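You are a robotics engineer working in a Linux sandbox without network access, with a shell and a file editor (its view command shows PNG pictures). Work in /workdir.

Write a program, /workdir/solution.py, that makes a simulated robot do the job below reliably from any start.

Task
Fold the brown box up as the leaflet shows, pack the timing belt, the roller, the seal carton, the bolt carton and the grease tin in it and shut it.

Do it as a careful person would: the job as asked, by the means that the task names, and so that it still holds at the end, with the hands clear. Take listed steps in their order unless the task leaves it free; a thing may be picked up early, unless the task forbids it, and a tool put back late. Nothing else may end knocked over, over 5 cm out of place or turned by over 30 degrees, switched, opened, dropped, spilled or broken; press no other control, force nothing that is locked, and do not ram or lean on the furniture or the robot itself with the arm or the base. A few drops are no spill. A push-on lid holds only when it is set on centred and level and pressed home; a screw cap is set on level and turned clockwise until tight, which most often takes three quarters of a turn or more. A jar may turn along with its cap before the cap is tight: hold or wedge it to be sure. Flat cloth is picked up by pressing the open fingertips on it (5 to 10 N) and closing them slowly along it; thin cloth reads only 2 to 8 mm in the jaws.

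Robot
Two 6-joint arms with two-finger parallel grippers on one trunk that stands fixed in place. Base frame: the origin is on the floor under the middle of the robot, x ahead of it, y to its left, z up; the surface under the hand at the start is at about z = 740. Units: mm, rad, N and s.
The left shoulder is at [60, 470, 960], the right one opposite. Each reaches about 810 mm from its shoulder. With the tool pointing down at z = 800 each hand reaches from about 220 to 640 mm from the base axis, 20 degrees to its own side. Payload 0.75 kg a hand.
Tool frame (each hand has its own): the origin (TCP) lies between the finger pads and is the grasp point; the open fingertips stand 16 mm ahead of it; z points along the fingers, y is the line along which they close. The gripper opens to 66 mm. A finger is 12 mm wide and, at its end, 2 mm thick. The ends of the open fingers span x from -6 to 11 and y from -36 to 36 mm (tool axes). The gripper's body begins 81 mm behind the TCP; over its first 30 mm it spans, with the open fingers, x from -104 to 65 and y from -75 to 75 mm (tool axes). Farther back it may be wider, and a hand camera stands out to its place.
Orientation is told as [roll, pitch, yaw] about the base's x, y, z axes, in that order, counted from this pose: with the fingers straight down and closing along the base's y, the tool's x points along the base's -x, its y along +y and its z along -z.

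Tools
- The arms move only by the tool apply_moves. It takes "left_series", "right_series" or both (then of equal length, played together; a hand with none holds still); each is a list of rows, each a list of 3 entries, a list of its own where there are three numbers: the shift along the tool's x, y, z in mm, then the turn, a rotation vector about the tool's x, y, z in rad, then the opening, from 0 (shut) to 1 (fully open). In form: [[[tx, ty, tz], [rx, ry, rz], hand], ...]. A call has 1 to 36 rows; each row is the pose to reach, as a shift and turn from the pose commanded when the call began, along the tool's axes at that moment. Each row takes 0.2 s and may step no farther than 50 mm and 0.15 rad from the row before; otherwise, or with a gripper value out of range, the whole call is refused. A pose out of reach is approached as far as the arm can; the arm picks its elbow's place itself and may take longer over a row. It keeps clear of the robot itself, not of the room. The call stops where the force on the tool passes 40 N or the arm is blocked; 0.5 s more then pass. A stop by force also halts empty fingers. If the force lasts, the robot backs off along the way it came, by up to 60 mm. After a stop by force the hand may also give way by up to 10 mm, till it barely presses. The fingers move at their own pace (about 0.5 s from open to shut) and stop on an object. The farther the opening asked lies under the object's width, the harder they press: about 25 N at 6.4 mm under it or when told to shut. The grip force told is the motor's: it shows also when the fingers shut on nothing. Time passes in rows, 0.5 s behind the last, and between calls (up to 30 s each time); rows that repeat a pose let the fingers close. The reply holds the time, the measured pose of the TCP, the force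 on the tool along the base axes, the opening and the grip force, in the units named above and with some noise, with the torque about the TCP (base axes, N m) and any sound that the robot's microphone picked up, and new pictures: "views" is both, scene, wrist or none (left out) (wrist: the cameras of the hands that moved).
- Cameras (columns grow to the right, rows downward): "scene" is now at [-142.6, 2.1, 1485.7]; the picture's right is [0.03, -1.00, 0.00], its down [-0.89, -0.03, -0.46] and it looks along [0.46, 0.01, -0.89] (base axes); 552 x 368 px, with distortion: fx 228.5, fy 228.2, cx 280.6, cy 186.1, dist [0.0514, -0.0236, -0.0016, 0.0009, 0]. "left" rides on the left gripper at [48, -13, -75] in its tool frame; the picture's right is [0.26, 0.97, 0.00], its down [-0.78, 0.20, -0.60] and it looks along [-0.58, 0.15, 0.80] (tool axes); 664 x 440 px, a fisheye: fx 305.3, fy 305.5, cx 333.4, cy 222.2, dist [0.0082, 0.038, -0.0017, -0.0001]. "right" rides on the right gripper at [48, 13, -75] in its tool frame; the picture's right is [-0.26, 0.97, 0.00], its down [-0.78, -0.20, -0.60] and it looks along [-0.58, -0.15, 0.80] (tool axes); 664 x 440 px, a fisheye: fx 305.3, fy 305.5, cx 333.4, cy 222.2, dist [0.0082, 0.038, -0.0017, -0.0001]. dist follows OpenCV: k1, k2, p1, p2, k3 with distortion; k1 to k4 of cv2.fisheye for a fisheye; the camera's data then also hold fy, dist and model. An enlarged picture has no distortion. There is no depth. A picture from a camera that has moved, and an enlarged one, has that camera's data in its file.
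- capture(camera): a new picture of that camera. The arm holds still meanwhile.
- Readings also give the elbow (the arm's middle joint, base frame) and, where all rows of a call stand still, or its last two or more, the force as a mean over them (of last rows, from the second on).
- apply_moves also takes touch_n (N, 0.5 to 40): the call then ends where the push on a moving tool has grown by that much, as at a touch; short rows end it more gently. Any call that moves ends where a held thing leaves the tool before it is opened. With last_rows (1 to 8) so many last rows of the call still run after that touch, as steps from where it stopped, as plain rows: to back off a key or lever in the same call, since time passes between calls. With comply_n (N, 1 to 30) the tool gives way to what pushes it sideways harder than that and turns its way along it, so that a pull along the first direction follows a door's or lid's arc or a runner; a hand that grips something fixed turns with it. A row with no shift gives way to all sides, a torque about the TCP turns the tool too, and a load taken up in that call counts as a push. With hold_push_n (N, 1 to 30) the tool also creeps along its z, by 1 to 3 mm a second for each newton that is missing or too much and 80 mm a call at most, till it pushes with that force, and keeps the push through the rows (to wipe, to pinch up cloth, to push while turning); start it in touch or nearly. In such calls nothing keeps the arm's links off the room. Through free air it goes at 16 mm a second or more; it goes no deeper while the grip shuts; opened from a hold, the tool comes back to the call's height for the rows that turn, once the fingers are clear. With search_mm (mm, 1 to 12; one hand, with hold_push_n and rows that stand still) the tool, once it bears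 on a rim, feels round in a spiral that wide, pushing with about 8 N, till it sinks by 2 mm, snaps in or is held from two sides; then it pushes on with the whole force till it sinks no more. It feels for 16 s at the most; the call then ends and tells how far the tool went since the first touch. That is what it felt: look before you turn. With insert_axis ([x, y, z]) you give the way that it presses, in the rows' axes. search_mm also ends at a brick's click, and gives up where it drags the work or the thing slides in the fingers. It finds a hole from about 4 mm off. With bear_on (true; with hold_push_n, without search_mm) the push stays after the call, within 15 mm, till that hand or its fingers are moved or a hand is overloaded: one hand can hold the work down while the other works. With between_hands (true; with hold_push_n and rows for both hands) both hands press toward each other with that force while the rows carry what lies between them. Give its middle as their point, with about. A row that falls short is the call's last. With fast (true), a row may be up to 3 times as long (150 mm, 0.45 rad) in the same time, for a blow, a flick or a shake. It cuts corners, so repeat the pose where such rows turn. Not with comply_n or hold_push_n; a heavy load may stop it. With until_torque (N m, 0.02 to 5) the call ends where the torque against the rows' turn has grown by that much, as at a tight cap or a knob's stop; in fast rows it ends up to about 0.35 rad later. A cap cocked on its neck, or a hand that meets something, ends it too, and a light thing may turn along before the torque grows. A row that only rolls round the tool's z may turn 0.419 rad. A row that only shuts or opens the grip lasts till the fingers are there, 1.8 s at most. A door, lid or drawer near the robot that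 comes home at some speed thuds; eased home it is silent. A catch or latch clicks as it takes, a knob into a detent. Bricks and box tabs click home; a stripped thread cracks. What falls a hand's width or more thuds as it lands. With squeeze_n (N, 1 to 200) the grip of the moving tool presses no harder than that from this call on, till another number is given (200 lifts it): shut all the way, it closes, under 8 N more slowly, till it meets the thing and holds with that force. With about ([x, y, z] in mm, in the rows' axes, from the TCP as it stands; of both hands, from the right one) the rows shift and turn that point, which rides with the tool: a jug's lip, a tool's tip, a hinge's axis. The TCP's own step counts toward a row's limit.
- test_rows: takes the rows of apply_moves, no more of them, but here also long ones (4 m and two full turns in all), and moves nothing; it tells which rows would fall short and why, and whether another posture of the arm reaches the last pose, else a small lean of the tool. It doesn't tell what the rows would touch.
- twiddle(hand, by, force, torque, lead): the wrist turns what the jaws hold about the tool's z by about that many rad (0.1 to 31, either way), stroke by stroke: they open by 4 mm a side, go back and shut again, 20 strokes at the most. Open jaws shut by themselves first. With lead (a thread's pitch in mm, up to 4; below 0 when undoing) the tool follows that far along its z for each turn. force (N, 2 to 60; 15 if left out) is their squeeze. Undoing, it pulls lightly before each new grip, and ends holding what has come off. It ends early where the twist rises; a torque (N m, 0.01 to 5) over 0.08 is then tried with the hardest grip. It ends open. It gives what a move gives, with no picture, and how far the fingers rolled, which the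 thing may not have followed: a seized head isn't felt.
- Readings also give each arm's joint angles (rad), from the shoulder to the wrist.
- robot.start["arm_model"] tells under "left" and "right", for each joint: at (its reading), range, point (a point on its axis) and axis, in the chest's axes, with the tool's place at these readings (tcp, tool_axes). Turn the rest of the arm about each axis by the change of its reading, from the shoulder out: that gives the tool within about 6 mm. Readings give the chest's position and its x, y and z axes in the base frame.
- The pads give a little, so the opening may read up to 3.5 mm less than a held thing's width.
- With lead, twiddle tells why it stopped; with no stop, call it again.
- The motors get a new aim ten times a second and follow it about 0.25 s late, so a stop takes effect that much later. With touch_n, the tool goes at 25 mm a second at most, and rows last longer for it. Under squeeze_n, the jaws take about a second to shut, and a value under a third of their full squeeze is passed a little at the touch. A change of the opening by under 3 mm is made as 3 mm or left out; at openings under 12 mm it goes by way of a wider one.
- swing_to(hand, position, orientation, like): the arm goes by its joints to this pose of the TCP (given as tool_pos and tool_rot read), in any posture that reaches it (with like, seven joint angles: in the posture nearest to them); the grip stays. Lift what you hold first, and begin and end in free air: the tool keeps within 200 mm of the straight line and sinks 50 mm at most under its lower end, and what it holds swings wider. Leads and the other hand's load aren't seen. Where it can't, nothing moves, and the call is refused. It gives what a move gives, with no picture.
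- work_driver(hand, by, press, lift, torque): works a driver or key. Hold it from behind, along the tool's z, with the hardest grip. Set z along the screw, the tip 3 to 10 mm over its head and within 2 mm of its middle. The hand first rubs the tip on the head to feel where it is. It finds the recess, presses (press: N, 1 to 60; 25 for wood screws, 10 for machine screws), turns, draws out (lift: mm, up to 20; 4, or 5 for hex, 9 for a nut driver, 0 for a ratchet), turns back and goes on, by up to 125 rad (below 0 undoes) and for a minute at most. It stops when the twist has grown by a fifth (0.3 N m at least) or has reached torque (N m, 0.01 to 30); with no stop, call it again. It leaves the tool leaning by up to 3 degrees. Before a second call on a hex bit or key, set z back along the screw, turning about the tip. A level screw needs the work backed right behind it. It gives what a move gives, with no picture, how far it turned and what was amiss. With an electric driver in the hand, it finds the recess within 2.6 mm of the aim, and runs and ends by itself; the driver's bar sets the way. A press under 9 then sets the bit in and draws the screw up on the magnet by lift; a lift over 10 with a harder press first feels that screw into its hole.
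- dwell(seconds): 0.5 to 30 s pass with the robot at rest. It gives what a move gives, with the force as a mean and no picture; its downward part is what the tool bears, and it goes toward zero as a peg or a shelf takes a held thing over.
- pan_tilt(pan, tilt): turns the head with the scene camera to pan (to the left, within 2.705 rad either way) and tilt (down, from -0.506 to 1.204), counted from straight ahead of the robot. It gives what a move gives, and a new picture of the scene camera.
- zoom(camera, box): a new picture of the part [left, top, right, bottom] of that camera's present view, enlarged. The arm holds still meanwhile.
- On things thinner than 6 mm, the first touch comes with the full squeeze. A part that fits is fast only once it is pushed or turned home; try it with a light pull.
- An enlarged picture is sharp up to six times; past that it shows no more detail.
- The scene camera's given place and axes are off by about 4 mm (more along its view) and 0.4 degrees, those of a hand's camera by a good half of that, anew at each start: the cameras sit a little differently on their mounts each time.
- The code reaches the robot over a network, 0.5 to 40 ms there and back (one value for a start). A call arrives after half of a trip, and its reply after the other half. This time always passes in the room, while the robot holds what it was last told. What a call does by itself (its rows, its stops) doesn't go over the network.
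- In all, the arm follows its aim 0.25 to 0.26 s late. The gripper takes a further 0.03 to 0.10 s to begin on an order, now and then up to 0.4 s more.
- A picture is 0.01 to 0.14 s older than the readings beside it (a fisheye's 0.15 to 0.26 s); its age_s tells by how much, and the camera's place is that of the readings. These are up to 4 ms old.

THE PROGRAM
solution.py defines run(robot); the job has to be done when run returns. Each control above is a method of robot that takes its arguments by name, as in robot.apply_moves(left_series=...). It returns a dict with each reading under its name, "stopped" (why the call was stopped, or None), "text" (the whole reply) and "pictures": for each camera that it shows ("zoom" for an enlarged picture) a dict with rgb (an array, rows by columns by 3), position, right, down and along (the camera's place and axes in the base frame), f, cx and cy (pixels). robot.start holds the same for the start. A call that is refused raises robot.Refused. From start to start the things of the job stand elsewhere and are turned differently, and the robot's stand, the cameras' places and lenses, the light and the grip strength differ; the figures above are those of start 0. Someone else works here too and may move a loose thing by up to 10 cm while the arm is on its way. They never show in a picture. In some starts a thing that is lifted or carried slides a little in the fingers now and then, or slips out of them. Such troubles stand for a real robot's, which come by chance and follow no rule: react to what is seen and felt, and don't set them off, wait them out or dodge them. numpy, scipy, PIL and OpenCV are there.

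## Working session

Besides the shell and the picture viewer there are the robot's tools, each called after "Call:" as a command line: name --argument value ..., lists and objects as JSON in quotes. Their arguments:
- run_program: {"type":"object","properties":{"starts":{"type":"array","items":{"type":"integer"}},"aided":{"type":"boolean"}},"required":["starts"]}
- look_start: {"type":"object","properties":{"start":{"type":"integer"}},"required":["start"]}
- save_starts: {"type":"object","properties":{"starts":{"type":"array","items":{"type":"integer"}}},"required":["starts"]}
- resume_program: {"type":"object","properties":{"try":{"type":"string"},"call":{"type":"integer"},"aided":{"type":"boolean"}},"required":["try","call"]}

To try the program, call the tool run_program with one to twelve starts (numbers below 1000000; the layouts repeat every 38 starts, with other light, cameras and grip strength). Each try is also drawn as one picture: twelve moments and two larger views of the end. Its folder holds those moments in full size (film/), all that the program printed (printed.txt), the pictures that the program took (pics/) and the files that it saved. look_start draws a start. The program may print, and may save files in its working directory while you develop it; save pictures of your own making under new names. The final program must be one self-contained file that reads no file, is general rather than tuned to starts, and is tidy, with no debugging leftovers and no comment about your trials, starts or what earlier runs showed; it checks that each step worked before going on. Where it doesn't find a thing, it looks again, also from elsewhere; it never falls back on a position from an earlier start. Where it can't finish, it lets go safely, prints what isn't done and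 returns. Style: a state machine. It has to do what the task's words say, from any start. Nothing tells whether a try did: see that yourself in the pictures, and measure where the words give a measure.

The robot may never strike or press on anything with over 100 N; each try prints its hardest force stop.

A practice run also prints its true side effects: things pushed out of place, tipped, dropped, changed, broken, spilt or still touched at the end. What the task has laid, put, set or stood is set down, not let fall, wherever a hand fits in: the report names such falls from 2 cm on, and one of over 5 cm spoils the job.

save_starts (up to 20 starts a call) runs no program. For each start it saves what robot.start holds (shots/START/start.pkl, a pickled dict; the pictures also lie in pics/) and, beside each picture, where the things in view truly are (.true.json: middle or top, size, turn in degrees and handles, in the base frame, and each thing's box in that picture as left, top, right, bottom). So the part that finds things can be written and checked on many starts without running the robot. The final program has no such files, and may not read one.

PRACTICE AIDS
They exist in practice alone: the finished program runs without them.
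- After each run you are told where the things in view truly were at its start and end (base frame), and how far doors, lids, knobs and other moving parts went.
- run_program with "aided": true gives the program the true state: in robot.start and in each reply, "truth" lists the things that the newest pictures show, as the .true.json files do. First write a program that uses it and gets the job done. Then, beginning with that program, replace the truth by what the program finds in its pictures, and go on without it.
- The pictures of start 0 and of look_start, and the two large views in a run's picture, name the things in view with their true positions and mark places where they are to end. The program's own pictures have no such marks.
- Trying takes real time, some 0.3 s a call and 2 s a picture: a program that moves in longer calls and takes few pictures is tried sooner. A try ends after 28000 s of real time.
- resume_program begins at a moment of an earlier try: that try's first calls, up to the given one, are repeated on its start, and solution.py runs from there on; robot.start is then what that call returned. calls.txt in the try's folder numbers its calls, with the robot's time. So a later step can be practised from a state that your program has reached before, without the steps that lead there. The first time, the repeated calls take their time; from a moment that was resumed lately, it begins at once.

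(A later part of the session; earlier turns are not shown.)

Call:
run_program --starts '[160,164,165,166,167,168,169,170,171,172,173,174]'

```text
start 160: the program ran to its end; ended at 1777 s after 926 calls; force stops 0; side effects: none; picture: runs/163_start160/film.png
truly, at the start (base frame, mm): brown box middle [440.0, -31.0, 741.0], turned 21.0 degrees; timing belt middle [650.0, -291.0, 753.0], turned 123.0 degrees; brown box inside top [439.0, -29.0, 743.0], turned 21.0 degrees; roller middle [338.0, -337.0, 753.0], turned 136.0 degrees; seal carton middle [572.0, 373.0, 751.0], turned -51.0 degrees; bolt carton middle [411.0, 435.0, 752.0], turned -66.0 degrees; grease tin middle [702.0, 471.0, 752.0], turned 134.0 degrees; brown box left side middle [322.0, -75.0, 741.0], turned to 0.0 degrees (shut 90.0, open 0.0); brown box left front ear middle [364.0, -185.0, 741.0], turned to -0.0 degrees (shut 90.0, open 0.0); brown box front wall middle [481.0, -139.0, 741.0], turned to -0.0 degrees (shut 90.0, open 0.0); brown box left back ear middle [282.0, 33.0, 741.0], turned to 0.0 degrees (shut 90.0, open 0.0); brown box wall top middle [490.0, -165.0, 741.0], turned to -0.0 degrees (shut 90.0, open 0.0); brown box inner wall middle [500.0, -190.0, 741.0], turned to 0.0 degrees (shut 90.0, open 0.0); brown box back wall middle [399.0, 78.0, 741.0], turned to -0.0 degrees (shut 90.0, open 0.0); brown box lid flap middle [323.0, 280.0, 741.0], turned to 0.0 degrees (shut 90.0, open 0.0); brown box lid middle [360.0, 181.0, 741.0], turned to 0.0 degrees (shut 90.0, open 0.0)
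truly, at the end (base frame, mm): brown box middle [383.0, -18.0, 741.0], turned 0.0 degrees; brown box inside top [383.0, -17.0, 743.0], turned 0.0 degrees; grease tin middle [441.0, 21.0, 755.0], turned 135.0 degrees; vice jaw middle [283.0, -680.0, 950.0], slid to -0.0 (shut 0.0, open 80.0); vice screw bar middle [208.0, -680.0, 926.0], turned to -0.0 degrees (shut 0.0, open 200.0)
truly, parts that move: brown box left side turns from 90 (shut) to 0 (open) degrees: 0 at the start, 0 to 157.7 on the way, 89.6 at the end; brown box left front ear turns from 90 (shut) to 0 (open) degrees: -0 at the start, -67.9 to 148.4 on the way, 89.6 at the end; brown box front wall turns from 90 (shut) to 0 (open) degrees: -0 at the start, -0.2 to 90.6 on the way, 89.4 at the end; brown box left back ear turns from 90 (shut) to 0 (open) degrees: 0 at the start, -67.9 to 157.8 on the way, 89.4 at the end; brown box wall top turns from 90 (shut) to 0 (open) degrees: -0 at the start, -0.1 to 97.6 on the way, 93.3 at the end; brown box inner wall turns from 90 (shut) to 0 (open) degrees: 0 at the start, 0 to 109.5 on the way, 85.8 at the end; brown box back wall turns from 90 (shut) to 0 (open) degrees: -0 at the start, -0.2 to 90.5 on the way, 87.3 at the end; brown box lid flap turns from 90 (shut) to 0 (open) degrees: 0 at the start, 0 to 113.1 on the way, 86.7 at the end
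The box is folded, packed and shut.

start 164: the program ran to its end; ended at 2856 s after 1231 calls; force stops 0; side effects: grease tin was let fall 4 cm into its place; picture: runs/163_start164/film.png
truly, at the start (base frame, mm): brown box middle [454.0, 13.0, 741.0], turned -14.0 degrees; timing belt middle [588.0, -364.0, 753.0], turned 180.0 degrees; brown box inside top [454.0, 14.0, 743.0], turned -14.0 degrees; roller middle [377.0, -352.0, 753.0], turned -171.0 degrees; seal carton middle [322.0, 458.0, 751.0], turned 128.0 degrees; bolt carton middle [749.0, 354.0, 752.0], turned -71.0 degrees; grease tin middle [671.0, 402.0, 752.0], turned 168.0 degrees; brown box left front ear middle [304.0, -71.0, 741.0], turned to -0.0 degrees (shut 90.0, open 0.0); brown box wall top middle [420.0, -126.0, 741.0], turned to -0.0 degrees (shut 90.0, open 0.0); brown box front wall middle [426.0, -100.0, 741.0], turned to -0.0 degrees (shut 90.0, open 0.0); brown box inner wall middle [413.0, -152.0, 741.0], turned to 0.0 degrees (shut 90.0, open 0.0); brown box left side middle [332.0, 43.0, 741.0], turned to 0.0 degrees (shut 90.0, open 0.0); brown box right front ear middle [548.0, -131.0, 741.0], turned to -0.0 degrees (shut 90.0, open 0.0); scrap tray middle [525.0, 810.0, 753.0], turned -90.0 degrees; brown box left back ear middle [359.0, 155.0, 741.0], turned to 0.0 degrees (shut 90.0, open 0.0); brown box right side middle [576.0, -17.0, 741.0], turned to 0.0 degrees (shut 90.0, open 0.0)
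truly, at the end (base frame, mm): brown box middle [379.0, -20.0, 741.0], turned 1.0 degrees; timing belt middle [325.0, -12.0, 756.0], turned -89.0 degrees; brown box inside top [379.0, -18.0, 743.0], turned 1.0 degrees; roller middle [444.0, -48.0, 756.0], turned 10.0 degrees; seal carton middle [381.0, 19.0, 754.0], turned 0.0 degrees; bolt carton middle [382.0, -50.0, 755.0], turned -89.0 degrees; grease tin middle [728.0, 495.0, 752.0], turned 167.0 degrees; vice jaw middle [283.0, -680.0, 950.0], slid to -0.0 (shut 0.0, open 80.0); vice screw bar middle [208.0, -680.0, 926.0], turned to -0.0 degrees (shut 0.0, open 200.0); brown box lid flap middle [376.0, 237.0, 906.0], turned to 52.5 degrees (shut 90.0, open 0.0); brown box left lid wing middle [279.0, 163.0, 844.0], turned to 88.6 degrees (shut 90.0, open 0.0); brown box lid middle [377.0, 175.0, 828.0], turned to 7.2 degrees (shut 90.0, open 0.0); brown box right lid wing middle [475.0, 166.0, 844.0], turned to 86.5 degrees (shut 90.0, open 0.0)
truly, parts that move: brown box left front ear turns from 90 (shut) to 0 (open) degrees: -0 at the start, -76.2 to 160.7 on the way, 89.6 at the end; brown box wall top turns from 90 (shut) to 0 (open) degrees: -0 at the start, -0 to 97.7 on the way, 92.7 at the end; brown box front wall turns from 90 (shut) to 0 (open) degrees: -0 at the start, -1 to 90.7 on the way, 89.4 at the end; brown box inner wall turns from 90 (shut) to 0 (open) degrees: 0 at the start, 0 to 109.5 on the way, 86.5 at the end; brown box left side turns from 90 (shut) to 0 (open) degrees: 0 at the start, 0 to 160.2 on the way, 89.5 at the end; brown box right front ear turns from 90 (shut) to 0 (open) degrees: -0 at the start, -76.5 to 145.7 on the way, 89.6 at the end; brown box left back ear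 turns from 90 (shut) to 0 (open) degrees: 0 at the start, -76.2 to 158.5 on the way, 89.2 at the end; brown box right side turns from 90 (shut) to 0 (open) degrees: 0 at the start, 0 to 160.4 on the way, 89.9 at the end
Failed to bend the inner wall: the box has been moved.
Failed to pack the grease tin: a part slipped out of the fingers.
Failed to pack the grease tin: the grease tin cannot be found.
Failed to pack the grease tin: the grease tin cannot be found.
Failed to pack the grease tin: the grease tin cannot be found.
Failed to pack the grease tin: the grease tin cannot be found.
Failed to pack the grease tin: the grease tin cannot be found.
Failed to pack the grease tin: the grease tin cannot be found.
Failed to pack the grease tin: the grease tin cannot be found.
Failed to pack the grease tin: the grease tin cannot be found.
Not done: pack the grease tin, shut the box.

start 165: the program ran to its end; ended at 1737 s after 922 calls; force stops 0; side effects: none; picture: runs/163_start165/film.png
truly, at the start (base frame, mm): brown box middle [442.0, -35.0, 741.0], turned 11.0 degrees; timing belt middle [571.0, -476.0, 753.0], turned 46.0 degrees; brown box inside top [442.0, -34.0, 743.0], turned 11.0 degrees; roller middle [442.0, -368.0, 753.0], turned -108.0 degrees; seal carton middle [327.0, 390.0, 751.0], turned -64.0 degrees; bolt carton middle [462.0, 466.0, 752.0], turned 13.0 degrees; grease tin middle [612.0, 274.0, 752.0], turned -44.0 degrees; brown box left side middle [319.0, -60.0, 741.0], turned to 0.0 degrees (shut 90.0, open 0.0); brown box left front ear middle [342.0, -175.0, 741.0], turned to -0.0 degrees (shut 90.0, open 0.0); brown box front wall middle [465.0, -149.0, 741.0], turned to -0.0 degrees (shut 90.0, open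 0.0); brown box left lid wing middle [284.0, 167.0, 741.0], turned to 0.0 degrees (shut 90.0, open 0.0); brown box wall top middle [470.0, -176.0, 741.0], turned to -0.0 degrees (shut 90.0, open 0.0); brown box lid middle [398.0, 187.0, 741.0], turned to 0.0 degrees (shut 90.0, open 0.0); brown box left back ear middle [296.0, 53.0, 741.0], turned to 0.0 degrees (shut 90.0, open 0.0); brown box inner wall middle [475.0, -202.0, 741.0], turned to 0.0 degrees (shut 90.0, open 0.0); brown box back wall middle [419.0, 78.0, 741.0], turned to -0.0 degrees (shut 90.0, open 0.0)
truly, at the end (base frame, mm): brown box middle [372.0, -32.0, 741.0], turned -1.0 degrees; timing belt middle [320.0, -17.0, 756.0], turned -90.0 degrees; brown box inside top [372.0, -30.0, 743.0], turned -1.0 degrees; roller middle [437.0, -61.0, 756.0], turned 73.0 degrees; seal carton middle [377.0, 7.0, 754.0], turned 179.0 degrees; bolt carton middle [376.0, -64.0, 755.0], turned 89.0 degrees; grease tin middle [436.0, 4.0, 755.0], turned 10.0 degrees; vice jaw middle [233.0, -780.0, 950.0], slid to -0.0 (shut 0.0, open 80.0); vice screw bar middle [158.0, -780.0, 926.0], turned to -0.0 degrees (shut 0.0, open 200.0); scrap tray middle [475.0, 710.0, 753.0], turned -90.0 degrees
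truly, parts that move: brown box left side turns from 90 (shut) to 0 (open) degrees: 0 at the start, 0 to 158.3 on the way, 88.9 at the end; brown box left front ear turns from 90 (shut) to 0 (open) degrees: -0 at the start, -69.4 to 143.9 on the way, 89.6 at the end; brown box front wall turns from 90 (shut) to 0 (open) degrees: -0 at the start, -0.2 to 90.7 on the way, 89.4 at the end; brown box left lid wing turns from 90 (shut) to 0 (open) degrees: 0 at the start, 0 to 158.8 on the way, 89.5 at the end; brown box wall top turns from 90 (shut) to 0 (open) degrees: -0 at the start, -0.1 to 98 on the way, 84.9 at the end; brown box lid turns from 90 (shut) to 0 (open) degrees: 0 at the start, -0.4 to 89.8 on the way, 89.8 at the end; brown box left back ear turns from 90 (shut) to 0 (open) degrees: 0 at the start, -69.3 to 157 on the way, 89.6 at the end; brown box inner wall turns from 90 (shut) to 0 (open) degrees: 0 at the start, 0 to 109.7 on the way, 94.2 at the end
The box is folded, packed and shut.

start 166: the program ran to its end; ended at 1630 s after 876 calls; force stops 0; side effects: none; picture: runs/163_start166/film.png
truly, at the start (base frame, mm): brown box middle [396.0, -116.0, 741.0], turned -1.0 degrees; timing belt middle [501.0, -496.0, 753.0], turned 5.0 degrees; brown box inside top [396.0, -114.0, 743.0], turned -1.0 degrees; roller middle [660.0, -323.0, 753.0], turned -17.0 degrees; seal carton middle [349.0, 329.0, 751.0], turned 73.0 degrees; bolt carton middle [726.0, 268.0, 752.0], turned 86.0 degrees; grease tin middle [540.0, 298.0, 752.0], turned -76.0 degrees; brown box left side middle [270.0, -113.0, 741.0], turned to 0.0 degrees (shut 90.0, open 0.0); brown box left lid wing middle [286.0, 117.0, 741.0], turned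 to 0.0 degrees (shut 90.0, open 0.0); brown box lid middle [401.0, 110.0, 741.0], turned to 0.0 degrees (shut 90.0, open 0.0); brown box left front ear middle [267.0, -230.0, 741.0], turned to -0.0 degrees (shut 90.0, open 0.0); brown box front wall middle [393.0, -231.0, 741.0], turned to -0.0 degrees (shut 90.0, open 0.0); brown box left back ear middle [273.0, 3.0, 741.0], turned to 0.0 degrees (shut 90.0, open 0.0); brown box wall top middle [392.0, -259.0, 741.0], turned to -0.0 degrees (shut 90.0, open 0.0); brown box back wall middle [399.0, 0.0, 741.0], turned to -0.0 degrees (shut 90.0, open 0.0); brown box lid flap middle [404.0, 216.0, 741.0], turned to 0.0 degrees (shut 90.0, open 0.0)
truly, at the end (base frame, mm): brown box middle [379.0, -18.0, 741.0], turned 0.0 degrees; brown box inside top [379.0, -16.0, 743.0], turned 0.0 degrees; grease tin middle [439.0, 21.0, 755.0], turned 73.0 degrees; vice jaw middle [233.0, -830.0, 950.0], slid to -0.0 (shut 0.0, open 80.0); vice screw bar middle [158.0, -830.0, 926.0], turned to -0.0 degrees (shut 0.0, open 200.0); scrap tray middle [475.0, 660.0, 753.0], turned -90.0 degrees
truly, parts that move: brown box left side turns from 90 (shut) to 0 (open) degrees: 0 at the start, 0 to 159.4 on the way, 89.6 at the end; brown box left lid wing turns from 90 (shut) to 0 (open) degrees: 0 at the start, 0 to 160.4 on the way, 89.4 at the end; brown box lid turns from 90 (shut) to 0 (open) degrees: 0 at the start, -0.4 to 92.9 on the way, 92.9 at the end; brown box left front ear turns from 90 (shut) to 0 (open) degrees: -0 at the start, -73.6 to 160.6 on the way, 89.6 at the end; brown box front wall turns from 90 (shut) to 0 (open) degrees: -0 at the start, -0.2 to 90.6 on the way, 89.4 at the end; brown box left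 back ear turns from 90 (shut) to 0 (open) degrees: 0 at the start, -73.6 to 157.7 on the way, 89.4 at the end; brown box wall top turns from 90 (shut) to 0 (open) degrees: -0 at the start, -0 to 98.8 on the way, 93.6 at the end; brown box back wall turns from 90 (shut) to 0 (open) degrees: -0 at the start, -0.2 to 90.5 on the way, 87.4 at the end
The box is folded, packed and shut.

start 167: the program ran to its end; ended at 1806 s after 949 calls; force stops 0; side effects: none; picture: runs/163_start167/film.png
truly, at the start (base frame, mm): brown box middle [411.0, -88.0, 741.0], turned -11.0 degrees; timing belt middle [704.0, -333.0, 753.0], turned 121.0 degrees; brown box inside top [412.0, -86.0, 743.0], turned -11.0 degrees; roller middle [508.0, -453.0, 753.0], turned 67.0 degrees; seal carton middle [339.0, 365.0, 751.0], turned 151.0 degrees; bolt carton middle [516.0, 348.0, 752.0], turned 82.0 degrees; grease tin middle [727.0, 370.0, 752.0], turned -102.0 degrees; brown box left side middle [288.0, -63.0, 741.0], turned to 0.0 degrees (shut 90.0, open 0.0); brown box left front ear middle [265.0, -178.0, 741.0], turned to -0.0 degrees (shut 90.0, open 0.0); brown box front wall middle [388.0, -201.0, 741.0], turned to -0.0 degrees (shut 90.0, open 0.0); brown box wall top middle [383.0, -228.0, 741.0], turned to -0.0 degrees (shut 90.0, open 0.0); brown box inner wall middle [378.0, -254.0, 741.0], turned to 0.0 degrees (shut 90.0, open 0.0); brown box left lid wing middle [343.0, 160.0, 741.0], turned to 0.0 degrees (shut 90.0, open 0.0); brown box left back ear middle [311.0, 50.0, 741.0], turned to 0.0 degrees (shut 90.0, open 0.0); brown box back wall middle [434.0, 26.0, 741.0], turned to -0.0 degrees (shut 90.0, open 0.0); brown box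 right side middle [534.0, -113.0, 741.0], turned to 0.0 degrees (shut 90.0, open 0.0)
truly, at the end (base frame, mm): brown box middle [370.0, -25.0, 741.0], turned -2.0 degrees; brown box inside top [370.0, -24.0, 743.0], turned -2.0 degrees; grease tin middle [432.0, 12.0, 755.0], turned -104.0 degrees; vice jaw middle [283.0, -780.0, 950.0], slid to -0.0 (shut 0.0, open 80.0); vice screw bar middle [208.0, -780.0, 926.0], turned to -0.0 degrees (shut 0.0, open 200.0); scrap tray middle [525.0, 710.0, 753.0], turned -90.0 degrees
truly, parts that move: brown box left side turns from 90 (shut) to 0 (open) degrees: 0 at the start, 0 to 158.5 on the way, 89.5 at the end; brown box left front ear turns from 90 (shut) to 0 (open) degrees: -0 at the start, -70.8 to 159.9 on the way, 89.6 at the end; brown box front wall turns from 90 (shut) to 0 (open) degrees: -0 at the start, -0.2 to 90.6 on the way, 89.4 at the end; brown box wall top turns from 90 (shut) to 0 (open) degrees: -0 at the start, -0.1 to 97.5 on the way, 92.6 at the end; brown box inner wall turns from 90 (shut) to 0 (open) degrees: 0 at the start, 0 to 110 on the way, 86.6 at the end; brown box left lid wing turns from 90 (shut) to 0 (open) degrees: 0 at the start, 0 to 160.9 on the way, 89.5 at the end; brown box left back ear turns from 90 (shut) to 0 (open) degrees: 0 at the start, -70.7 to 159.7 on the way, 89.4 at the end; brown box back wall turns from 90 (shut) to 0 (open) degrees: -0 at the start, -0.2 to 90.5 on the way, 87.3 at the end
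Failed to pack the timing belt: a part slipped out of the fingers.
Failed to pack the roller: the roller is not in the fingers.
The box is folded, packed and shut.

start 168: the program ran to its end; ended at 1906 s after 993 calls; force stops 0; side effects: none; picture: runs/163_start168/film.png
truly, at the start (base frame, mm): brown box middle [501.0, -34.0, 741.0], turned 10.0 degrees; timing belt middle [623.0, -364.0, 753.0], turned 139.0 degrees; brown box inside top [501.0, -32.0, 743.0], turned 10.0 degrees; roller middle [378.0, -267.0, 753.0], turned 112.0 degrees; seal carton middle [372.0, 463.0, 751.0], turned 147.0 degrees; bolt carton middle [488.0, 397.0, 752.0], turned 177.0 degrees; grease tin middle [567.0, 499.0, 752.0], turned 174.0 degrees; brown box left lid wing middle [347.0, 172.0, 741.0], turned to 0.0 degrees (shut 90.0, open 0.0); brown box left side middle [377.0, -56.0, 741.0], turned to 0.0 degrees (shut 90.0, open 0.0); brown box lid middle [462.0, 189.0, 741.0], turned to 0.0 degrees (shut 90.0, open 0.0); brown box lid flap middle [443.0, 293.0, 741.0], turned to 0.0 degrees (shut 90.0, open 0.0); brown box left front ear middle [398.0, -171.0, 741.0], turned to -0.0 degrees (shut 90.0, open 0.0); brown box left back ear middle [357.0, 58.0, 741.0], turned to 0.0 degrees (shut 90.0, open 0.0); brown box back wall middle [481.0, 80.0, 741.0], turned to -0.0 degrees (shut 90.0, open 0.0); brown box front wall middle [521.0, -148.0, 741.0], turned to -0.0 degrees (shut 90.0, open 0.0); brown box right lid wing middle [575.0, 212.0, 741.0], turned to 0.0 degrees (shut 90.0, open 0.0)
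truly, at the end (base frame, mm): brown box middle [385.0, -20.0, 741.0], turned 0.0 degrees; brown box inside top [385.0, -19.0, 743.0], turned 0.0 degrees; grease tin middle [445.0, 19.0, 755.0], turned -99.0 degrees; vice jaw middle [283.0, -680.0, 950.0], slid to -0.0 (shut 0.0, open 80.0); vice screw bar middle [208.0, -680.0, 926.0], turned to -0.0 degrees (shut 0.0, open 200.0)
truly, parts that move: brown box left lid wing turns from 90 (shut) to 0 (open) degrees: 0 at the start, 0 to 160.4 on the way, 89.2 at the end; brown box left side turns from 90 (shut) to 0 (open) degrees: 0 at the start, 0 to 159.4 on the way, 88.8 at the end; brown box lid turns from 90 (shut) to 0 (open) degrees: 0 at the start, -0.3 to 89.9 on the way, 89.9 at the end; brown box lid flap turns from 90 (shut) to 0 (open) degrees: 0 at the start, 0 to 107.2 on the way, 90.2 at the end; brown box left front ear turns from 90 (shut) to 0 (open) degrees: -0 at the start, -73.6 to 159.8 on the way, 89.6 at the end; brown box left back ear turns from 90 (shut) to 0 (open) degrees: 0 at the start, -73.6 to 158 on the way, 89.6 at the end; brown box back wall turns from 90 (shut) to 0 (open) degrees: -0 at the start, -0.3 to 90.5 on the way, 90 at the end; brown box front wall turns from 90 (shut) to 0 (open) degrees: -0 at the start, -1.1 to 90.7 on the way, 89.5 at the end
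Failed to lock the front wall: the tabs did not click into their slots.
Failed to pack the bolt carton: the bolt carton is not in the fingers.
The box is folded, packed and shut.

start 169: the program ran to its end; ended at 1874 s after 971 calls; force stops 0; side effects: none; picture: runs/163_start169/film.png
truly, at the start (base frame, mm): brown box middle [475.0, -13.0, 741.0], turned 8.0 degrees; timing belt middle [567.0, -311.0, 753.0], turned 85.0 degrees; brown box inside top [475.0, -12.0, 743.0], turned 8.0 degrees; roller middle [438.0, -391.0, 753.0], turned -54.0 degrees; seal carton middle [588.0, 482.0, 751.0], turned -111.0 degrees; bolt carton middle [430.0, 410.0, 752.0], turned 42.0 degrees; grease tin middle [657.0, 404.0, 752.0], turned 23.0 degrees; brown box left front ear middle [368.0, -148.0, 741.0], turned to -0.0 degrees (shut 90.0, open 0.0); brown box left side middle [351.0, -32.0, 741.0], turned to 0.0 degrees (shut 90.0, open 0.0); brown box left lid wing middle [327.0, 197.0, 741.0], turned to 0.0 degrees (shut 90.0, open 0.0); brown box left back ear middle [334.0, 82.0, 741.0], turned to 0.0 degrees (shut 90.0, open 0.0); brown box front wall middle [492.0, -128.0, 741.0], turned to -0.0 degrees (shut 90.0, open 0.0); brown box wall top middle [496.0, -155.0, 741.0], turned to -0.0 degrees (shut 90.0, open 0.0); brown box inner wall middle [500.0, -182.0, 741.0], turned to 0.0 degrees (shut 90.0, open 0.0); brown box lid middle [442.0, 210.0, 741.0], turned to 0.0 degrees (shut 90.0, open 0.0); brown box back wall middle [458.0, 101.0, 741.0], turned to -0.0 degrees (shut 90.0, open 0.0)
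truly, at the end (base frame, mm): brown box middle [373.0, -28.0, 741.0], turned -2.0 degrees; brown box inside top [373.0, -26.0, 743.0], turned -2.0 degrees; roller middle [433.0, -59.0, 756.0], turned 76.0 degrees; bolt carton middle [372.0, -60.0, 755.0], turned -93.0 degrees; grease tin middle [436.0, 8.0, 755.0], turned 53.0 degrees; vice jaw middle [283.0, -680.0, 950.0], slid to -0.0 (shut 0.0, open 80.0); vice screw bar middle [208.0, -680.0, 926.0], turned to -0.0 degrees (shut 0.0, open 200.0)
truly, parts that move: brown box left front ear turns from 90 (shut) to 0 (open) degrees: -0 at the start, -70.3 to 161 on the way, 89.6 at the end; brown box left side turns from 90 (shut) to 0 (open) degrees: 0 at the start, 0 to 158.6 on the way, 89.6 at the end; brown box left lid wing turns from 90 (shut) to 0 (open) degrees: 0 at the start, 0 to 160.2 on the way, 89 at the end; brown box left back ear turns from 90 (shut) to 0 (open) degrees: 0 at the start, -70.2 to 157.5 on the way, 89.4 at the end; brown box front wall turns from 90 (shut) to 0 (open) degrees: -0 at the start, -0.2 to 90.6 on the way, 89.4 at the end; brown box wall top turns from 90 (shut) to 0 (open) degrees: -0 at the start, -0.1 to 98.5 on the way, 93.7 at the end; brown box inner wall turns from 90 (shut) to 0 (open) degrees: 0 at the start, -0.4 to 109.7 on the way, 85.4 at the end; brown box lid turns from 90 (shut) to 0 (open) degrees: 0 at the start, -0.3 to 92.8 on the way, 92.8 at the end
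Failed to pack the roller: the roller is not where it was.
Failed to pack the roller: a part slipped out of the fingers.
The box is folded, packed and shut.

start 170: the program ran to its end; ended at 1822 s after 963 calls; force stops 0; side effects: none; picture: runs/163_start170/film.png
truly, at the start (base frame, mm): brown box middle [348.0, -158.0, 741.0], turned 7.0 degrees; timing belt middle [462.0, -467.0, 753.0], turned 128.0 degrees; brown box inside top [348.0, -156.0, 743.0], turned 7.0 degrees; roller middle [298.0, -490.0, 753.0], turned 42.0 degrees; seal carton middle [575.0, 200.0, 751.0], turned -99.0 degrees; bolt carton middle [366.0, 359.0, 752.0], turned 98.0 degrees; grease tin middle [480.0, 279.0, 752.0], turned 152.0 degrees; brown box front wall middle [363.0, -272.0, 741.0], turned to -0.0 degrees (shut 90.0, open 0.0); brown box wall top middle [366.0, -300.0, 741.0], turned to -0.0 degrees (shut 90.0, open 0.0); brown box inner wall middle [370.0, -326.0, 741.0], turned to 0.0 degrees (shut 90.0, open 0.0); brown box right front ear middle [487.0, -258.0, 741.0], turned to -0.0 degrees (shut 90.0, open 0.0); brown box left front ear middle [238.0, -290.0, 741.0], turned to -0.0 degrees (shut 90.0, open 0.0); brown box right side middle [473.0, -142.0, 741.0], turned to 0.0 degrees (shut 90.0, open 0.0); brown box left side middle [223.0, -174.0, 741.0], turned to 0.0 degrees (shut 90.0, open 0.0); brown box back wall middle [333.0, -43.0, 741.0], turned to -0.0 degrees (shut 90.0, open 0.0); brown box lid middle [319.0, 67.0, 741.0], turned to 0.0 degrees (shut 90.0, open 0.0)
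truly, at the end (base frame, mm): brown box middle [382.0, -29.0, 741.0], turned -1.0 degrees; brown box inside top [382.0, -27.0, 743.0], turned -1.0 degrees; grease tin middle [447.0, 6.0, 755.0], turned -29.0 degrees; scrap tray middle [375.0, 660.0, 753.0], turned -90.0 degrees; vice jaw middle [133.0, -830.0, 950.0], slid to -0.0 (shut 0.0, open 80.0)
truly, parts that move: brown box front wall turns from 90 (shut) to 0 (open) degrees: -0 at the start, -0.2 to 90.7 on the way, 89.4 at the end; brown box wall top turns from 90 (shut) to 0 (open) degrees: -0 at the start, -0.1 to 97.3 on the way, 93.9 at the end; brown box inner wall turns from 90 (shut) to 0 (open) degrees: 0 at the start, 0 to 110.3 on the way, 85.3 at the end; brown box right front ear turns from 90 (shut) to 0 (open) degrees: -0 at the start, -73.2 to 146 on the way, 89.6 at the end; brown box left front ear turns from 90 (shut) to 0 (open) degrees: -0 at the start, -72.6 to 147 on the way, 89.6 at the end; brown box right side turns from 90 (shut) to 0 (open) degrees: 0 at the start, 0 to 159.4 on the way, 89.7 at the end; brown box left side turns from 90 (shut) to 0 (open) degrees: 0 at the start, 0 to 159.3 on the way, 89.7 at the end; brown box back wall turns from 90 (shut) to 0 (open) degrees: -0 at the start, -0.2 to 90.5 on the way, 87.4 at the end
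The box is folded, packed and shut.

start 171: the program ran to its end; ended at 1772 s after 945 calls; force stops 0; side effects: none; picture: runs/163_start171/film.png
truly, at the start (base frame, mm): brown box middle [328.0, -68.0, 741.0], turned 25.0 degrees; timing belt middle [494.0, -430.0, 753.0], turned -20.0 degrees; brown box inside top [327.0, -67.0, 743.0], turned 25.0 degrees; roller middle [358.0, -466.0, 753.0], turned -18.0 degrees; seal carton middle [400.0, 382.0, 751.0], turned 116.0 degrees; bolt carton middle [617.0, 185.0, 752.0], turned -31.0 degrees; grease tin middle [496.0, 230.0, 752.0], turned 154.0 degrees; brown box right lid wing middle [336.0, 189.0, 741.0], turned to 0.0 degrees (shut 90.0, open 0.0); brown box right back ear middle [393.0, 89.0, 741.0], turned to 0.0 degrees (shut 90.0, open 0.0); brown box wall top middle [388.0, -198.0, 741.0], turned to -0.0 degrees (shut 90.0, open 0.0); brown box lid middle [232.0, 137.0, 741.0], turned to -0.0 degrees (shut 90.0, open 0.0); brown box front wall middle [377.0, -173.0, 741.0], turned to -0.0 degrees (shut 90.0, open 0.0); brown box inner wall middle [400.0, -222.0, 741.0], turned to -0.0 degrees (shut 90.0, open 0.0); brown box back wall middle [279.0, 37.0, 741.0], turned to -0.0 degrees (shut 90.0, open 0.0); brown box left front ear middle [264.0, -228.0, 741.0], turned to -0.0 degrees (shut 90.0, open 0.0); brown box right front ear middle [491.0, -122.0, 741.0], turned to -0.0 degrees (shut 90.0, open 0.0)
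truly, at the end (base frame, mm): brown box middle [380.0, -27.0, 741.0], turned 0.0 degrees; brown box inside top [380.0, -25.0, 743.0], turned 0.0 degrees; grease tin middle [444.0, 10.0, 755.0], turned -86.0 degrees; vice jaw middle [183.0, -830.0, 950.0], slid to -0.0 (shut 0.0, open 80.0); scrap tray middle [425.0, 660.0, 753.0], turned -90.0 degrees
truly, parts that move: brown box right lid wing turns from 90 (shut) to 0 (open) degrees: 0 at the start, 0 to 164.3 on the way, 92.6 at the end; brown box right back ear turns from 90 (shut) to 0 (open) degrees: 0 at the start, -74 to 160.3 on the way, 89.4 at the end; brown box wall top turns from 90 (shut) to 0 (open) degrees: -0 at the start, -0 to 97.5 on the way, 94.2 at the end; brown box lid turns from 90 (shut) to 0 (open) degrees: -0 at the start, -0.4 to 92.8 on the way, 92.8 at the end; brown box front wall turns from 90 (shut) to 0 (open) degrees: -0 at the start, -0.2 to 90.6 on the way, 89.4 at the end; brown box inner wall turns from 90 (shut) to 0 (open) degrees: -0 at the start, -0 to 109.3 on the way, 84.9 at the end; brown box back wall turns from 90 (shut) to 0 (open) degrees: -0 at the start, -0.2 to 90.5 on the way, 87.4 at the end; brown box left front ear turns from 90 (shut) to 0 (open) degrees: -0 at the start, -70.4 to 144.9 on the way, 89.6 at the end
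The box is folded, packed and shut.

start 172: the program ran to its end; ended at 1756 s after 914 calls; force stops 0; side effects: none; picture: runs/163_start172/film.png
truly, at the start (base frame, mm): brown box middle [301.0, -110.0, 741.0], turned -14.0 degrees; timing belt middle [615.0, -427.0, 753.0], turned 69.0 degrees; brown box inside top [302.0, -109.0, 743.0], turned -14.0 degrees; roller middle [379.0, -412.0, 753.0], turned -108.0 degrees; seal carton middle [325.0, 339.0, 751.0], turned 176.0 degrees; bolt carton middle [471.0, 265.0, 752.0], turned -140.0 degrees; grease tin middle [698.0, 256.0, 752.0], turned -107.0 degrees; brown box lid middle [357.0, 109.0, 741.0], turned to 0.0 degrees (shut 90.0, open 0.0); brown box left lid wing middle [246.0, 141.0, 741.0], turned to 0.0 degrees (shut 90.0, open 0.0); brown box lid flap middle [384.0, 212.0, 741.0], turned to 0.0 degrees (shut 90.0, open 0.0); brown box back wall middle [330.0, 2.0, 741.0], turned to -0.0 degrees (shut 90.0, open 0.0); brown box right lid wing middle [470.0, 83.0, 741.0], turned to 0.0 degrees (shut 90.0, open 0.0); brown box left back ear middle [208.0, 32.0, 741.0], turned to 0.0 degrees (shut 90.0, open 0.0); brown box right back ear middle [451.0, -30.0, 741.0], turned to 0.0 degrees (shut 90.0, open 0.0); brown box right front ear middle [393.0, -255.0, 741.0], turned to -0.0 degrees (shut 90.0, open 0.0); brown box front wall middle [272.0, -222.0, 741.0], turned to -0.0 degrees (shut 90.0, open 0.0)
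truly, at the end (base frame, mm): brown box middle [383.0, -19.0, 741.0], turned 1.0 degrees; brown box inside top [383.0, -17.0, 743.0], turned 1.0 degrees; grease tin middle [444.0, 19.0, 755.0], turned -77.0 degrees; vice jaw middle [183.0, -830.0, 950.0], slid to -0.0 (shut 0.0, open 80.0); scrap tray middle [425.0, 660.0, 753.0], turned -90.0 degrees
truly, parts that move: brown box lid turns from 90 (shut) to 0 (open) degrees: 0 at the start, -0.4 to 92.7 on the way, 92.7 at the end; brown box left lid wing turns from 90 (shut) to 0 (open) degrees: 0 at the start, 0 to 155.8 on the way, 89.2 at the end; brown box lid flap turns from 90 (shut) to 0 (open) degrees: 0 at the start, 0 to 108.9 on the way, 86.9 at the end; brown box back wall turns from 90 (shut) to 0 (open) degrees: -0 at the start, -0.2 to 90.5 on the way, 87.3 at the end; brown box right lid wing turns from 90 (shut) to 0 (open) degrees: 0 at the start, 0 to 157.8 on the way, 88.8 at the end; brown box left back ear turns from 90 (shut) to 0 (open) degrees: 0 at the start, -70 to 154.6 on the way, 89.4 at the end; brown box right back ear turns from 90 (shut) to 0 (open) degrees: 0 at the start, -75.8 to 159.1 on the way, 89.4 at the end; brown box right front ear turns from 90 (shut) to 0 (open) degrees: -0 at the start, -75.8 to 164.1 on the way, 89.6 at the end
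The box is folded, packed and shut.

start 173: the program ran to its end; ended at 1703 s after 898 calls; force stops 0; side effects: none; picture: runs/163_start173/film.png
truly, at the start (base frame, mm): brown box middle [429.0, -123.0, 741.0], turned 25.0 degrees; timing belt middle [637.0, -443.0, 753.0], turned 146.0 degrees; brown box inside top [428.0, -122.0, 743.0], turned 25.0 degrees; roller middle [296.0, -400.0, 753.0], turned -13.0 degrees; seal carton middle [421.0, 302.0, 751.0], turned 39.0 degrees; bolt carton middle [514.0, 274.0, 752.0], turned -144.0 degrees; grease tin middle [715.0, 287.0, 752.0], turned -15.0 degrees; brown box lid middle [334.0, 82.0, 741.0], turned to 0.0 degrees (shut 90.0, open 0.0); brown box left side middle [314.0, -176.0, 741.0], turned to 0.0 degrees (shut 90.0, open 0.0); brown box left back ear middle [266.0, -71.0, 741.0], turned to 0.0 degrees (shut 90.0, open 0.0); brown box lid flap middle [289.0, 179.0, 741.0], turned to 0.0 degrees (shut 90.0, open 0.0); brown box right lid wing middle [437.0, 134.0, 741.0], turned to 0.0 degrees (shut 90.0, open 0.0); brown box left lid wing middle [227.0, 37.0, 741.0], turned to 0.0 degrees (shut 90.0, open 0.0); brown box back wall middle [380.0, -18.0, 741.0], turned to -0.0 degrees (shut 90.0, open 0.0); brown box left front ear middle [364.0, -282.0, 741.0], turned to -0.0 degrees (shut 90.0, open 0.0); brown box right back ear middle [494.0, 34.0, 741.0], turned to 0.0 degrees (shut 90.0, open 0.0)
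truly, at the end (base frame, mm): brown box middle [374.0, -22.0, 741.0], turned 0.0 degrees; brown box inside top [374.0, -20.0, 743.0], turned 0.0 degrees; grease tin middle [434.0, 15.0, 755.0], turned 13.0 degrees; vice jaw middle [233.0, -830.0, 950.0], slid to -0.0 (shut 0.0, open 80.0); vice screw bar middle [158.0, -830.0, 926.0], turned to -0.0 degrees (shut 0.0, open 200.0); scrap tray middle [475.0, 660.0, 753.0], turned -90.0 degrees
truly, parts that move: brown box lid turns from 90 (shut) to 0 (open) degrees: 0 at the start, -0.3 to 92.9 on the way, 92.9 at the end; brown box left side turns from 90 (shut) to 0 (open) degrees: 0 at the start, 0 to 158.8 on the way, 89.7 at the end; brown box left back ear turns from 90 (shut) to 0 (open) degrees: 0 at the start, -70.8 to 157 on the way, 89.4 at the end; brown box lid flap turns from 90 (shut) to 0 (open) degrees: 0 at the start, 0 to 110.2 on the way, 86.7 at the end; brown box right lid wing turns from 90 (shut) to 0 (open) degrees: 0 at the start, 0 to 161.8 on the way, 88.8 at the end; brown box left lid wing turns from 90 (shut) to 0 (open) degrees: 0 at the start, 0 to 158.9 on the way, 89.7 at the end; brown box back wall turns from 90 (shut) to 0 (open) degrees: -0 at the start, -0.2 to 90.5 on the way, 87.4 at the end; brown box left front ear turns from 90 (shut) to 0 (open) degrees: -0 at the start, -70.9 to 161.9 on the way, 89.6 at the end
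The box is folded, packed and shut.

start 174: the program ran to its end; ended at 1815 s after 944 calls; force stops 1, the hardest at 40 N; side effects: none; picture: runs/163_start174/film.png
truly, at the start (base frame, mm): brown box middle [482.0, -4.0, 741.0], turned -12.0 degrees; timing belt middle [644.0, -331.0, 753.0], turned 160.0 degrees; brown box inside top [482.0, -2.0, 743.0], turned -12.0 degrees; roller middle [364.0, -315.0, 753.0], turned -45.0 degrees; seal carton middle [511.0, 508.0, 751.0], turned -134.0 degrees; bolt carton middle [446.0, 362.0, 752.0], turned -119.0 degrees; grease tin middle [611.0, 397.0, 752.0], turned -66.0 degrees; brown box left lid wing middle [417.0, 244.0, 741.0], turned to 0.0 degrees (shut 90.0, open 0.0); brown box left back ear middle [383.0, 135.0, 741.0], turned to 0.0 degrees (shut 90.0, open 0.0); brown box lid middle [529.0, 217.0, 741.0], turned to 0.0 degrees (shut 90.0, open 0.0); brown box lid flap middle [552.0, 321.0, 741.0], turned to 0.0 degrees (shut 90.0, open 0.0); brown box back wall middle [506.0, 109.0, 741.0], turned to -0.0 degrees (shut 90.0, open 0.0); brown box left front ear middle [335.0, -93.0, 741.0], turned to -0.0 degrees (shut 90.0, open 0.0); brown box left side middle [359.0, 22.0, 741.0], turned to 0.0 degrees (shut 90.0, open 0.0); brown box right lid wing middle [643.0, 196.0, 741.0], turned to 0.0 degrees (shut 90.0, open 0.0); brown box wall top middle [452.0, -144.0, 741.0], turned to -0.0 degrees (shut 90.0, open 0.0)
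truly, at the end (base frame, mm): brown box middle [379.0, -21.0, 741.0], turned 0.0 degrees; brown box inside top [379.0, -19.0, 743.0], turned 0.0 degrees; roller middle [443.0, -48.0, 756.0], turned 135.0 degrees; grease tin middle [443.0, 21.0, 755.0], turned -12.0 degrees; vice jaw middle [283.0, -730.0, 950.0], slid to -0.0 (shut 0.0, open 80.0); vice screw bar middle [208.0, -730.0, 926.0], turned to -0.0 degrees (shut 0.0, open 200.0)
truly, parts that move: brown box left lid wing turns from 90 (shut) to 0 (open) degrees: 0 at the start, 0 to 160.2 on the way, 89.2 at the end; brown box left back ear turns from 90 (shut) to 0 (open) degrees: 0 at the start, -72.1 to 156.8 on the way, 89.4 at the end; brown box lid turns from 90 (shut) to 0 (open) degrees: 0 at the start, -0.3 to 92.8 on the way, 92.8 at the end; brown box lid flap turns from 90 (shut) to 0 (open) degrees: 0 at the start, 0 to 108.2 on the way, 86.8 at the end; brown box back wall turns from 90 (shut) to 0 (open) degrees: -0 at the start, -0.2 to 90.5 on the way, 87.3 at the end; brown box left front ear turns from 90 (shut) to 0 (open) degrees: -0 at the start, -72.2 to 143.8 on the way, 89.6 at the end; brown box left side turns from 90 (shut) to 0 (open) degrees: 0 at the start, 0 to 158.6 on the way, 89.6 at the end; brown box right lid wing turns from 90 (shut) to 0 (open) degrees: 0 at the start, 0 to 164.7 on the way, 87.9 at the end
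Failed to lock the front wall: a move was stopped: stopped in row 5 (left hand): the force on the tool passed its limit at 40 N (the readings are from after the stop); the commanded pose is now the measured one.
The box is folded, packed and shut.
```

View /workdir/runs/163_start164/film.png

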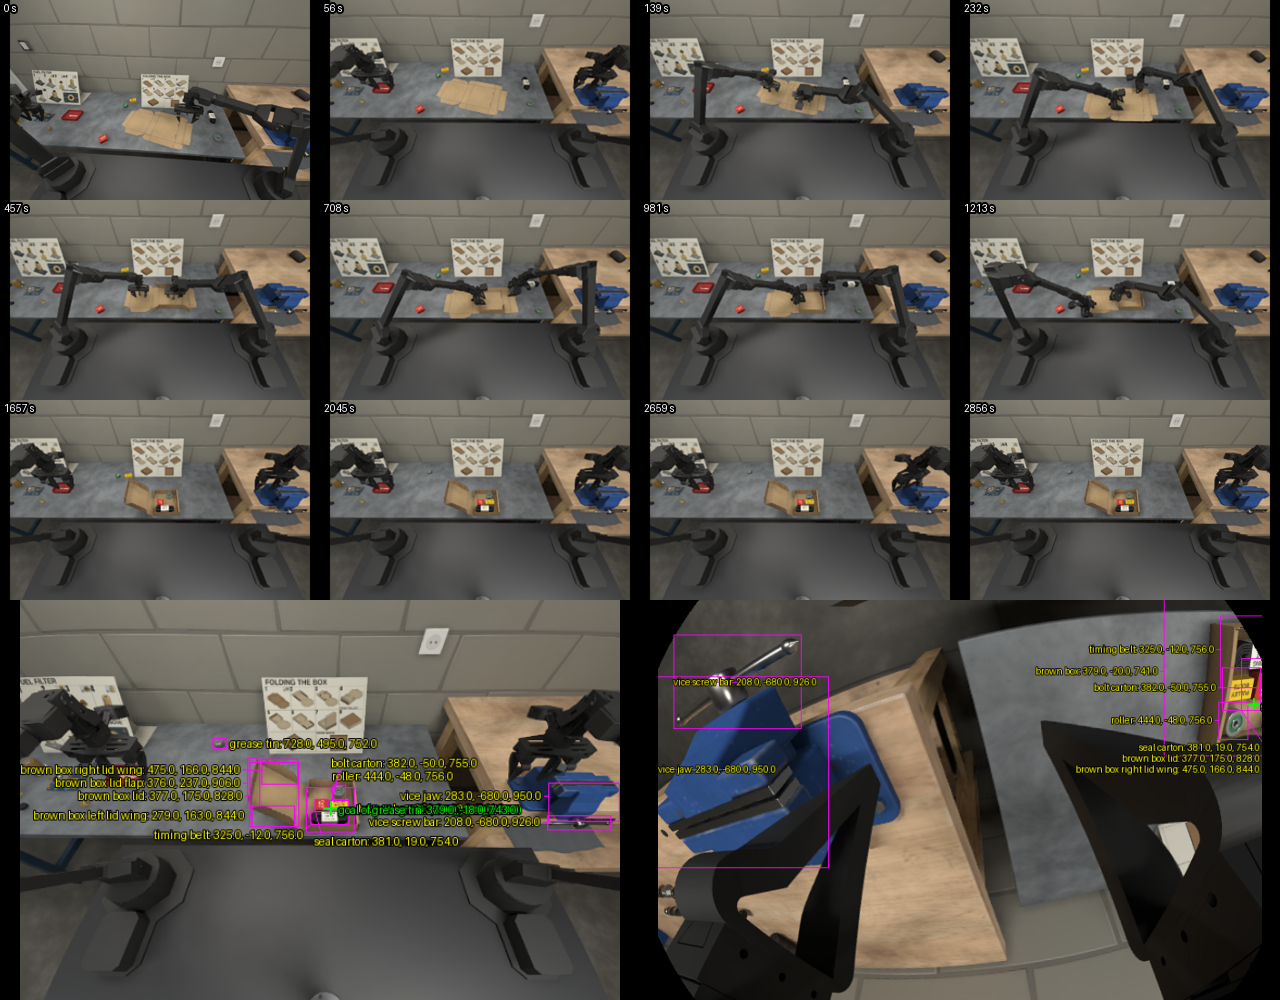

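```bash
cd /workdir && python3 - <<'EOF'
import glob, re
d='runs/163_start164'
z = sorted(glob.glob(d + '/pics/*.png'), key=lambda p: int(re.search(r'/(\d+)_[a-z]+\.png', p).group(1)))
n=[p.split('/')[-1][:-4] for p in z]
print(n[:8]); print([x for x in n if 900<int(x.split('_')[0])<1040])
EOF
cat dev/dbg.py | head -90
```

```text
['000_scene', '000_left', '000_right', '006_scene', '007_zoom', '008_zoom', '009_zoom', '010_zoom']
['909_zoom', '910_zoom', '911_zoom', '912_zoom', '920_zoom', '921_zoom', '929_zoom', '930_zoom', '932_left', '949_zoom', '950_zoom', '951_zoom', '952_zoom', '954_left', '965_zoom', '966_zoom', '967_zoom', '968_zoom', '972_left', '976_left', '979_left', '982_left', '985_left', '990_right', '994_right', '997_right', '1001_right', '1004_right', '1007_right', '1009_zoom', '1010_zoom', '1011_zoom', '1012_zoom', '1015_left', '1019_left', '1022_left', '1025_left', '1028_left', '1033_right', '1037_right']


# ======== debug add-on
import pickle as _pk, glob as _gl, time as _tm, sys as _sys
np.set_printoptions(precision=1, suppress=True, linewidth=200)
_SEEN = {}; _N = [0]; _LOOKS = []; _JOB = []
STOP_AT = None
def _tn(n):
    n = n.replace('near', 'left').replace('far', 'right').replace('wing', 'lid wing')
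    return 'brown box ' + ('lid flap' if n == 'flap' else n)
def _short(n): return ''.join(w[0] for w in n.split()) if n not in ('flap','far wing') else {'flap':'flap','far wing':'fwg'}[n]
class _R:
    def __init__(s, r): s.r = r; s.start = r.start; s.Refused = r.Refused; s.now = {}; s.clock = r.start['clock']; s.note(r.start)
    def note(s, rep):
        s.now = {t['name']: t for t in rep.get('truth', [])}; _SEEN.update(s.now); s.clock = rep.get('clock', s.clock)
    def __getattr__(s, k):
        def call(**kw):
            rep = getattr(s.r, k)(**kw); _N[0] += 1; s.note(rep)
            if k == 'apply_moves' and globals().get('FILM') and _N[0] >= FILM: s.note(s.r.zoom(camera='scene', box=[130, 90, 400, 290])); _N[0] += 1
            if k == 'apply_moves':
                for l in rep['text'].split('\n'):
                    if l.startswith(('stopped', 'heard')) or 'out of reach' in l: print(f'   NOTE[{_N[0]}]', l.replace('; the commanded pose is now the measured one','').replace(' (the readings are from after the stop)','')[:200], _where())
            return rep
        return call
def _where():
    f = _sys._getframe(); out = []
    while f:
        if f.f_code.co_name not in ('_where','call','play','_play','move','run','attempt','_attempt','<module>','_run_code','_run_module_as_main','_w'): out.append(f'{f.f_code.co_name}:{f.f_lineno}')
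        f = f.f_back
    return ' '.join(out[:3])
def _true_box(now):
    if 'brown box' not in now: return None
    c = now['brown box']; A = [(0, 0)]; P = [c['centre'][:2]]
    for n, p in (('left side', (-101.5, 0)), ('right side', (101.5, 0)), ('front wall', (0, -91.6)), ('back wall', (0, 91.6))):
        if 'brown box ' + n in now: A.append(p); P.append(now['brown box ' + n]['pivot'][:2])
    A = np.array(A, float); P = np.array(P, float); a = A - A.mean(0); p = P - P.mean(0); y0 = np.radians(c['yaw'])
    y = np.arctan2((a[:, 0] * p[:, 1] - a[:, 1] * p[:, 0]).sum() + 3000 * np.sin(y0), (a * p).sum() + 3000 * np.cos(y0))
    return np.r_[P.mean(0) - yaw(y)[:2, :2] @ A.mean(0), y]
def _angs(names=None):
    now = _JOB[0].body.robot.now
    return ' '.join(f"{_short(n)}={now[_tn(n)]['now']:.0f}" for n in (names or PANELS) if _tn(n) in now and 'now' in now[_tn(n)] and (names or abs(now[_tn(n)]['now']) > 1.5))
_fit = fit_box; _LAST = {}
def fit_box(views, box, loose=(), bent=()):
    out = _fit(views, box, loose, bent); _LAST.update(views=views, box=box, loose=tuple(loose), bent=tuple(bent), q=out[1]); return out
_look = Bench.look; _vinit = View.__init__
def _vi(s, picture, *a):
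    _vinit(s, picture, *a); s.rgb = picture['rgb']; s.gain = None
View.__init__ = _vi
def look(s, *loose, arm=None):
    before = s.box
    try: return _look(s, *loose, arm=arm)
    finally:
        r = s.body.robot; tb = _true_box(_SEEN); b = s.box; k = len(_LOOKS); _LOOKS.append(0)
        tr = {n: _SEEN[_tn(n)]['now'] for n in PANELS if 'now' in _SEEN.get(_tn(n), {})}
        show = [n for n in PANELS if n in loose or abs(b.angles[n] - tr.get(n, b.angles[n])) > 6]
        print(f'  look{k}[{_N[0]}] {arm.name[0] if arm else "s"} q={_LAST["q"]:.2f} at', b.place * (1, 1, 57.3), 'err', None if tb is None else (b.place - tb) * (1, 1, 57.3),
              *[f'{_short(n)}={b.angles[n]:.0f}/{tr.get(n, np.nan):.0f}' for n in show])
        V = [dict(name=v.name, rgb=cv2.imencode('.png', v.rgb)[1], place=v.place, axes=v.axes, focal=v.focal, centre=v.centre, lens=v.lens, free=cv2.imencode('.png', np.uint8(v.free))[1]) for v in _LAST['views']]
        _pk.dump(dict(views=V, place=before.place, angles=before.angles, loose=loose, bent=_LAST['bent'], true=(tb, tr), got=(b.place, b.angles)), open(f'look{k:03d}.pkl', 'wb'))
Bench.look = look
_spot = Bench.spot
def spot(s, view, names=KINDS, *a, **k):
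    found = _spot(s, view, names, *a, **k)
    if len(names) == 1:
        n = list(names)[0]; t = _SEEN.get(n)
        print(f'  spot {view.name[0]}{"K" * bool(k.get("keen"))} {n}', *([f'STANCE{s.items[n].stance}/{t and t.get("tilt")}'] if found and (s.items[n].stance or t and t.get('tilt')) else []), *((s.items[n].foot, None if t is None else np.r_[s.items[n].foot[:2] - t['centre'][:2], (np.degrees(s.items[n].turn) - t['yaw'] + 45) % 90 - 45]) if found else ('MISSING', t and (t['centre'], t.get('tilt')))))
    return found
Bench.spot = spot
def _wrap(cls, name, show):
    f = getattr(cls, name)
    def _w(s, *a, **k):
        out = f(s, *a, **k); print(f'  {name}[{_N[0]}]', show(s, out, *a, **k)); return out
    setattr(cls, name, _w)
_wrap(Carrying, 'plan', lambda s, o, item, goals: (item.name, round(o[0], 2), o[1] and o[1].name, o[2] and tuple(o[2]), o[3] and o[3].foot))
for _n in ('spread', 'swing_lid', 'tuck_flap', 'lift_lid', 'roll_front', 'shove_front', 'lock_front', 'seat_front'): _wrap(Folding, _n, lambda s, o, arm=None, *a, **k: f'w={(arm or s.right).width:.1f} ' + _angs())
_wrap(Hands, 'drag', lambda s, o, goal: goal.place)
_wrap(Carrying, 'tug', lambda s, o, item, b: item.foot)
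_wrap(Bench, 'map_table', lambda s, o: (s.leaflet, s.edge, np.array(s.ends), [(b.centre + b.half * (1, 1, 1))[1].round() for b in s.furniture[-3:-2]], [(b.centre - b.half)[1].round() for b in s.furniture[-2:-1]], {k[:4]: v.foot[:2].round().tolist() for k, v in s.items.items()}, {k: np.r_[e[:3], np.degrees(e[6:])] for k, e in s.errors.items() if e.any()}))
_play0 = Body.play
def _play(s, plans, **o):
    want = {a: rows[-1] for a, rows in plans.items()}
    try: return _play0(s, plans, **o)
    finally:
        out = [f'{_N[0]} {_where()}']
        for a in s.arms:
            row = want.get(a, a.row); P, A = a.forward(row.joints)[:2]; w = P + A @ fingertip(0)
            if a in want or row.push.any(): out.append(f"| {a.name[0]}{'*' if a in want else ' '} at {(w - (0, 0, TABLE)).round()} err {(a.tip() - w).round(1)} push {row.push.round()} F {np.array(s.last[a.name + '_ft_force']).round()} w {a.width:.1f}/{row.opening:.0f} g {s.last[a.name + '_grasp_force']:.0f}")
        with open('moves.txt', 'a') as f: f.write(' '.join(out) + ' # ' + _angs() + '\n')
Body.play = _play
def _state(job):
```

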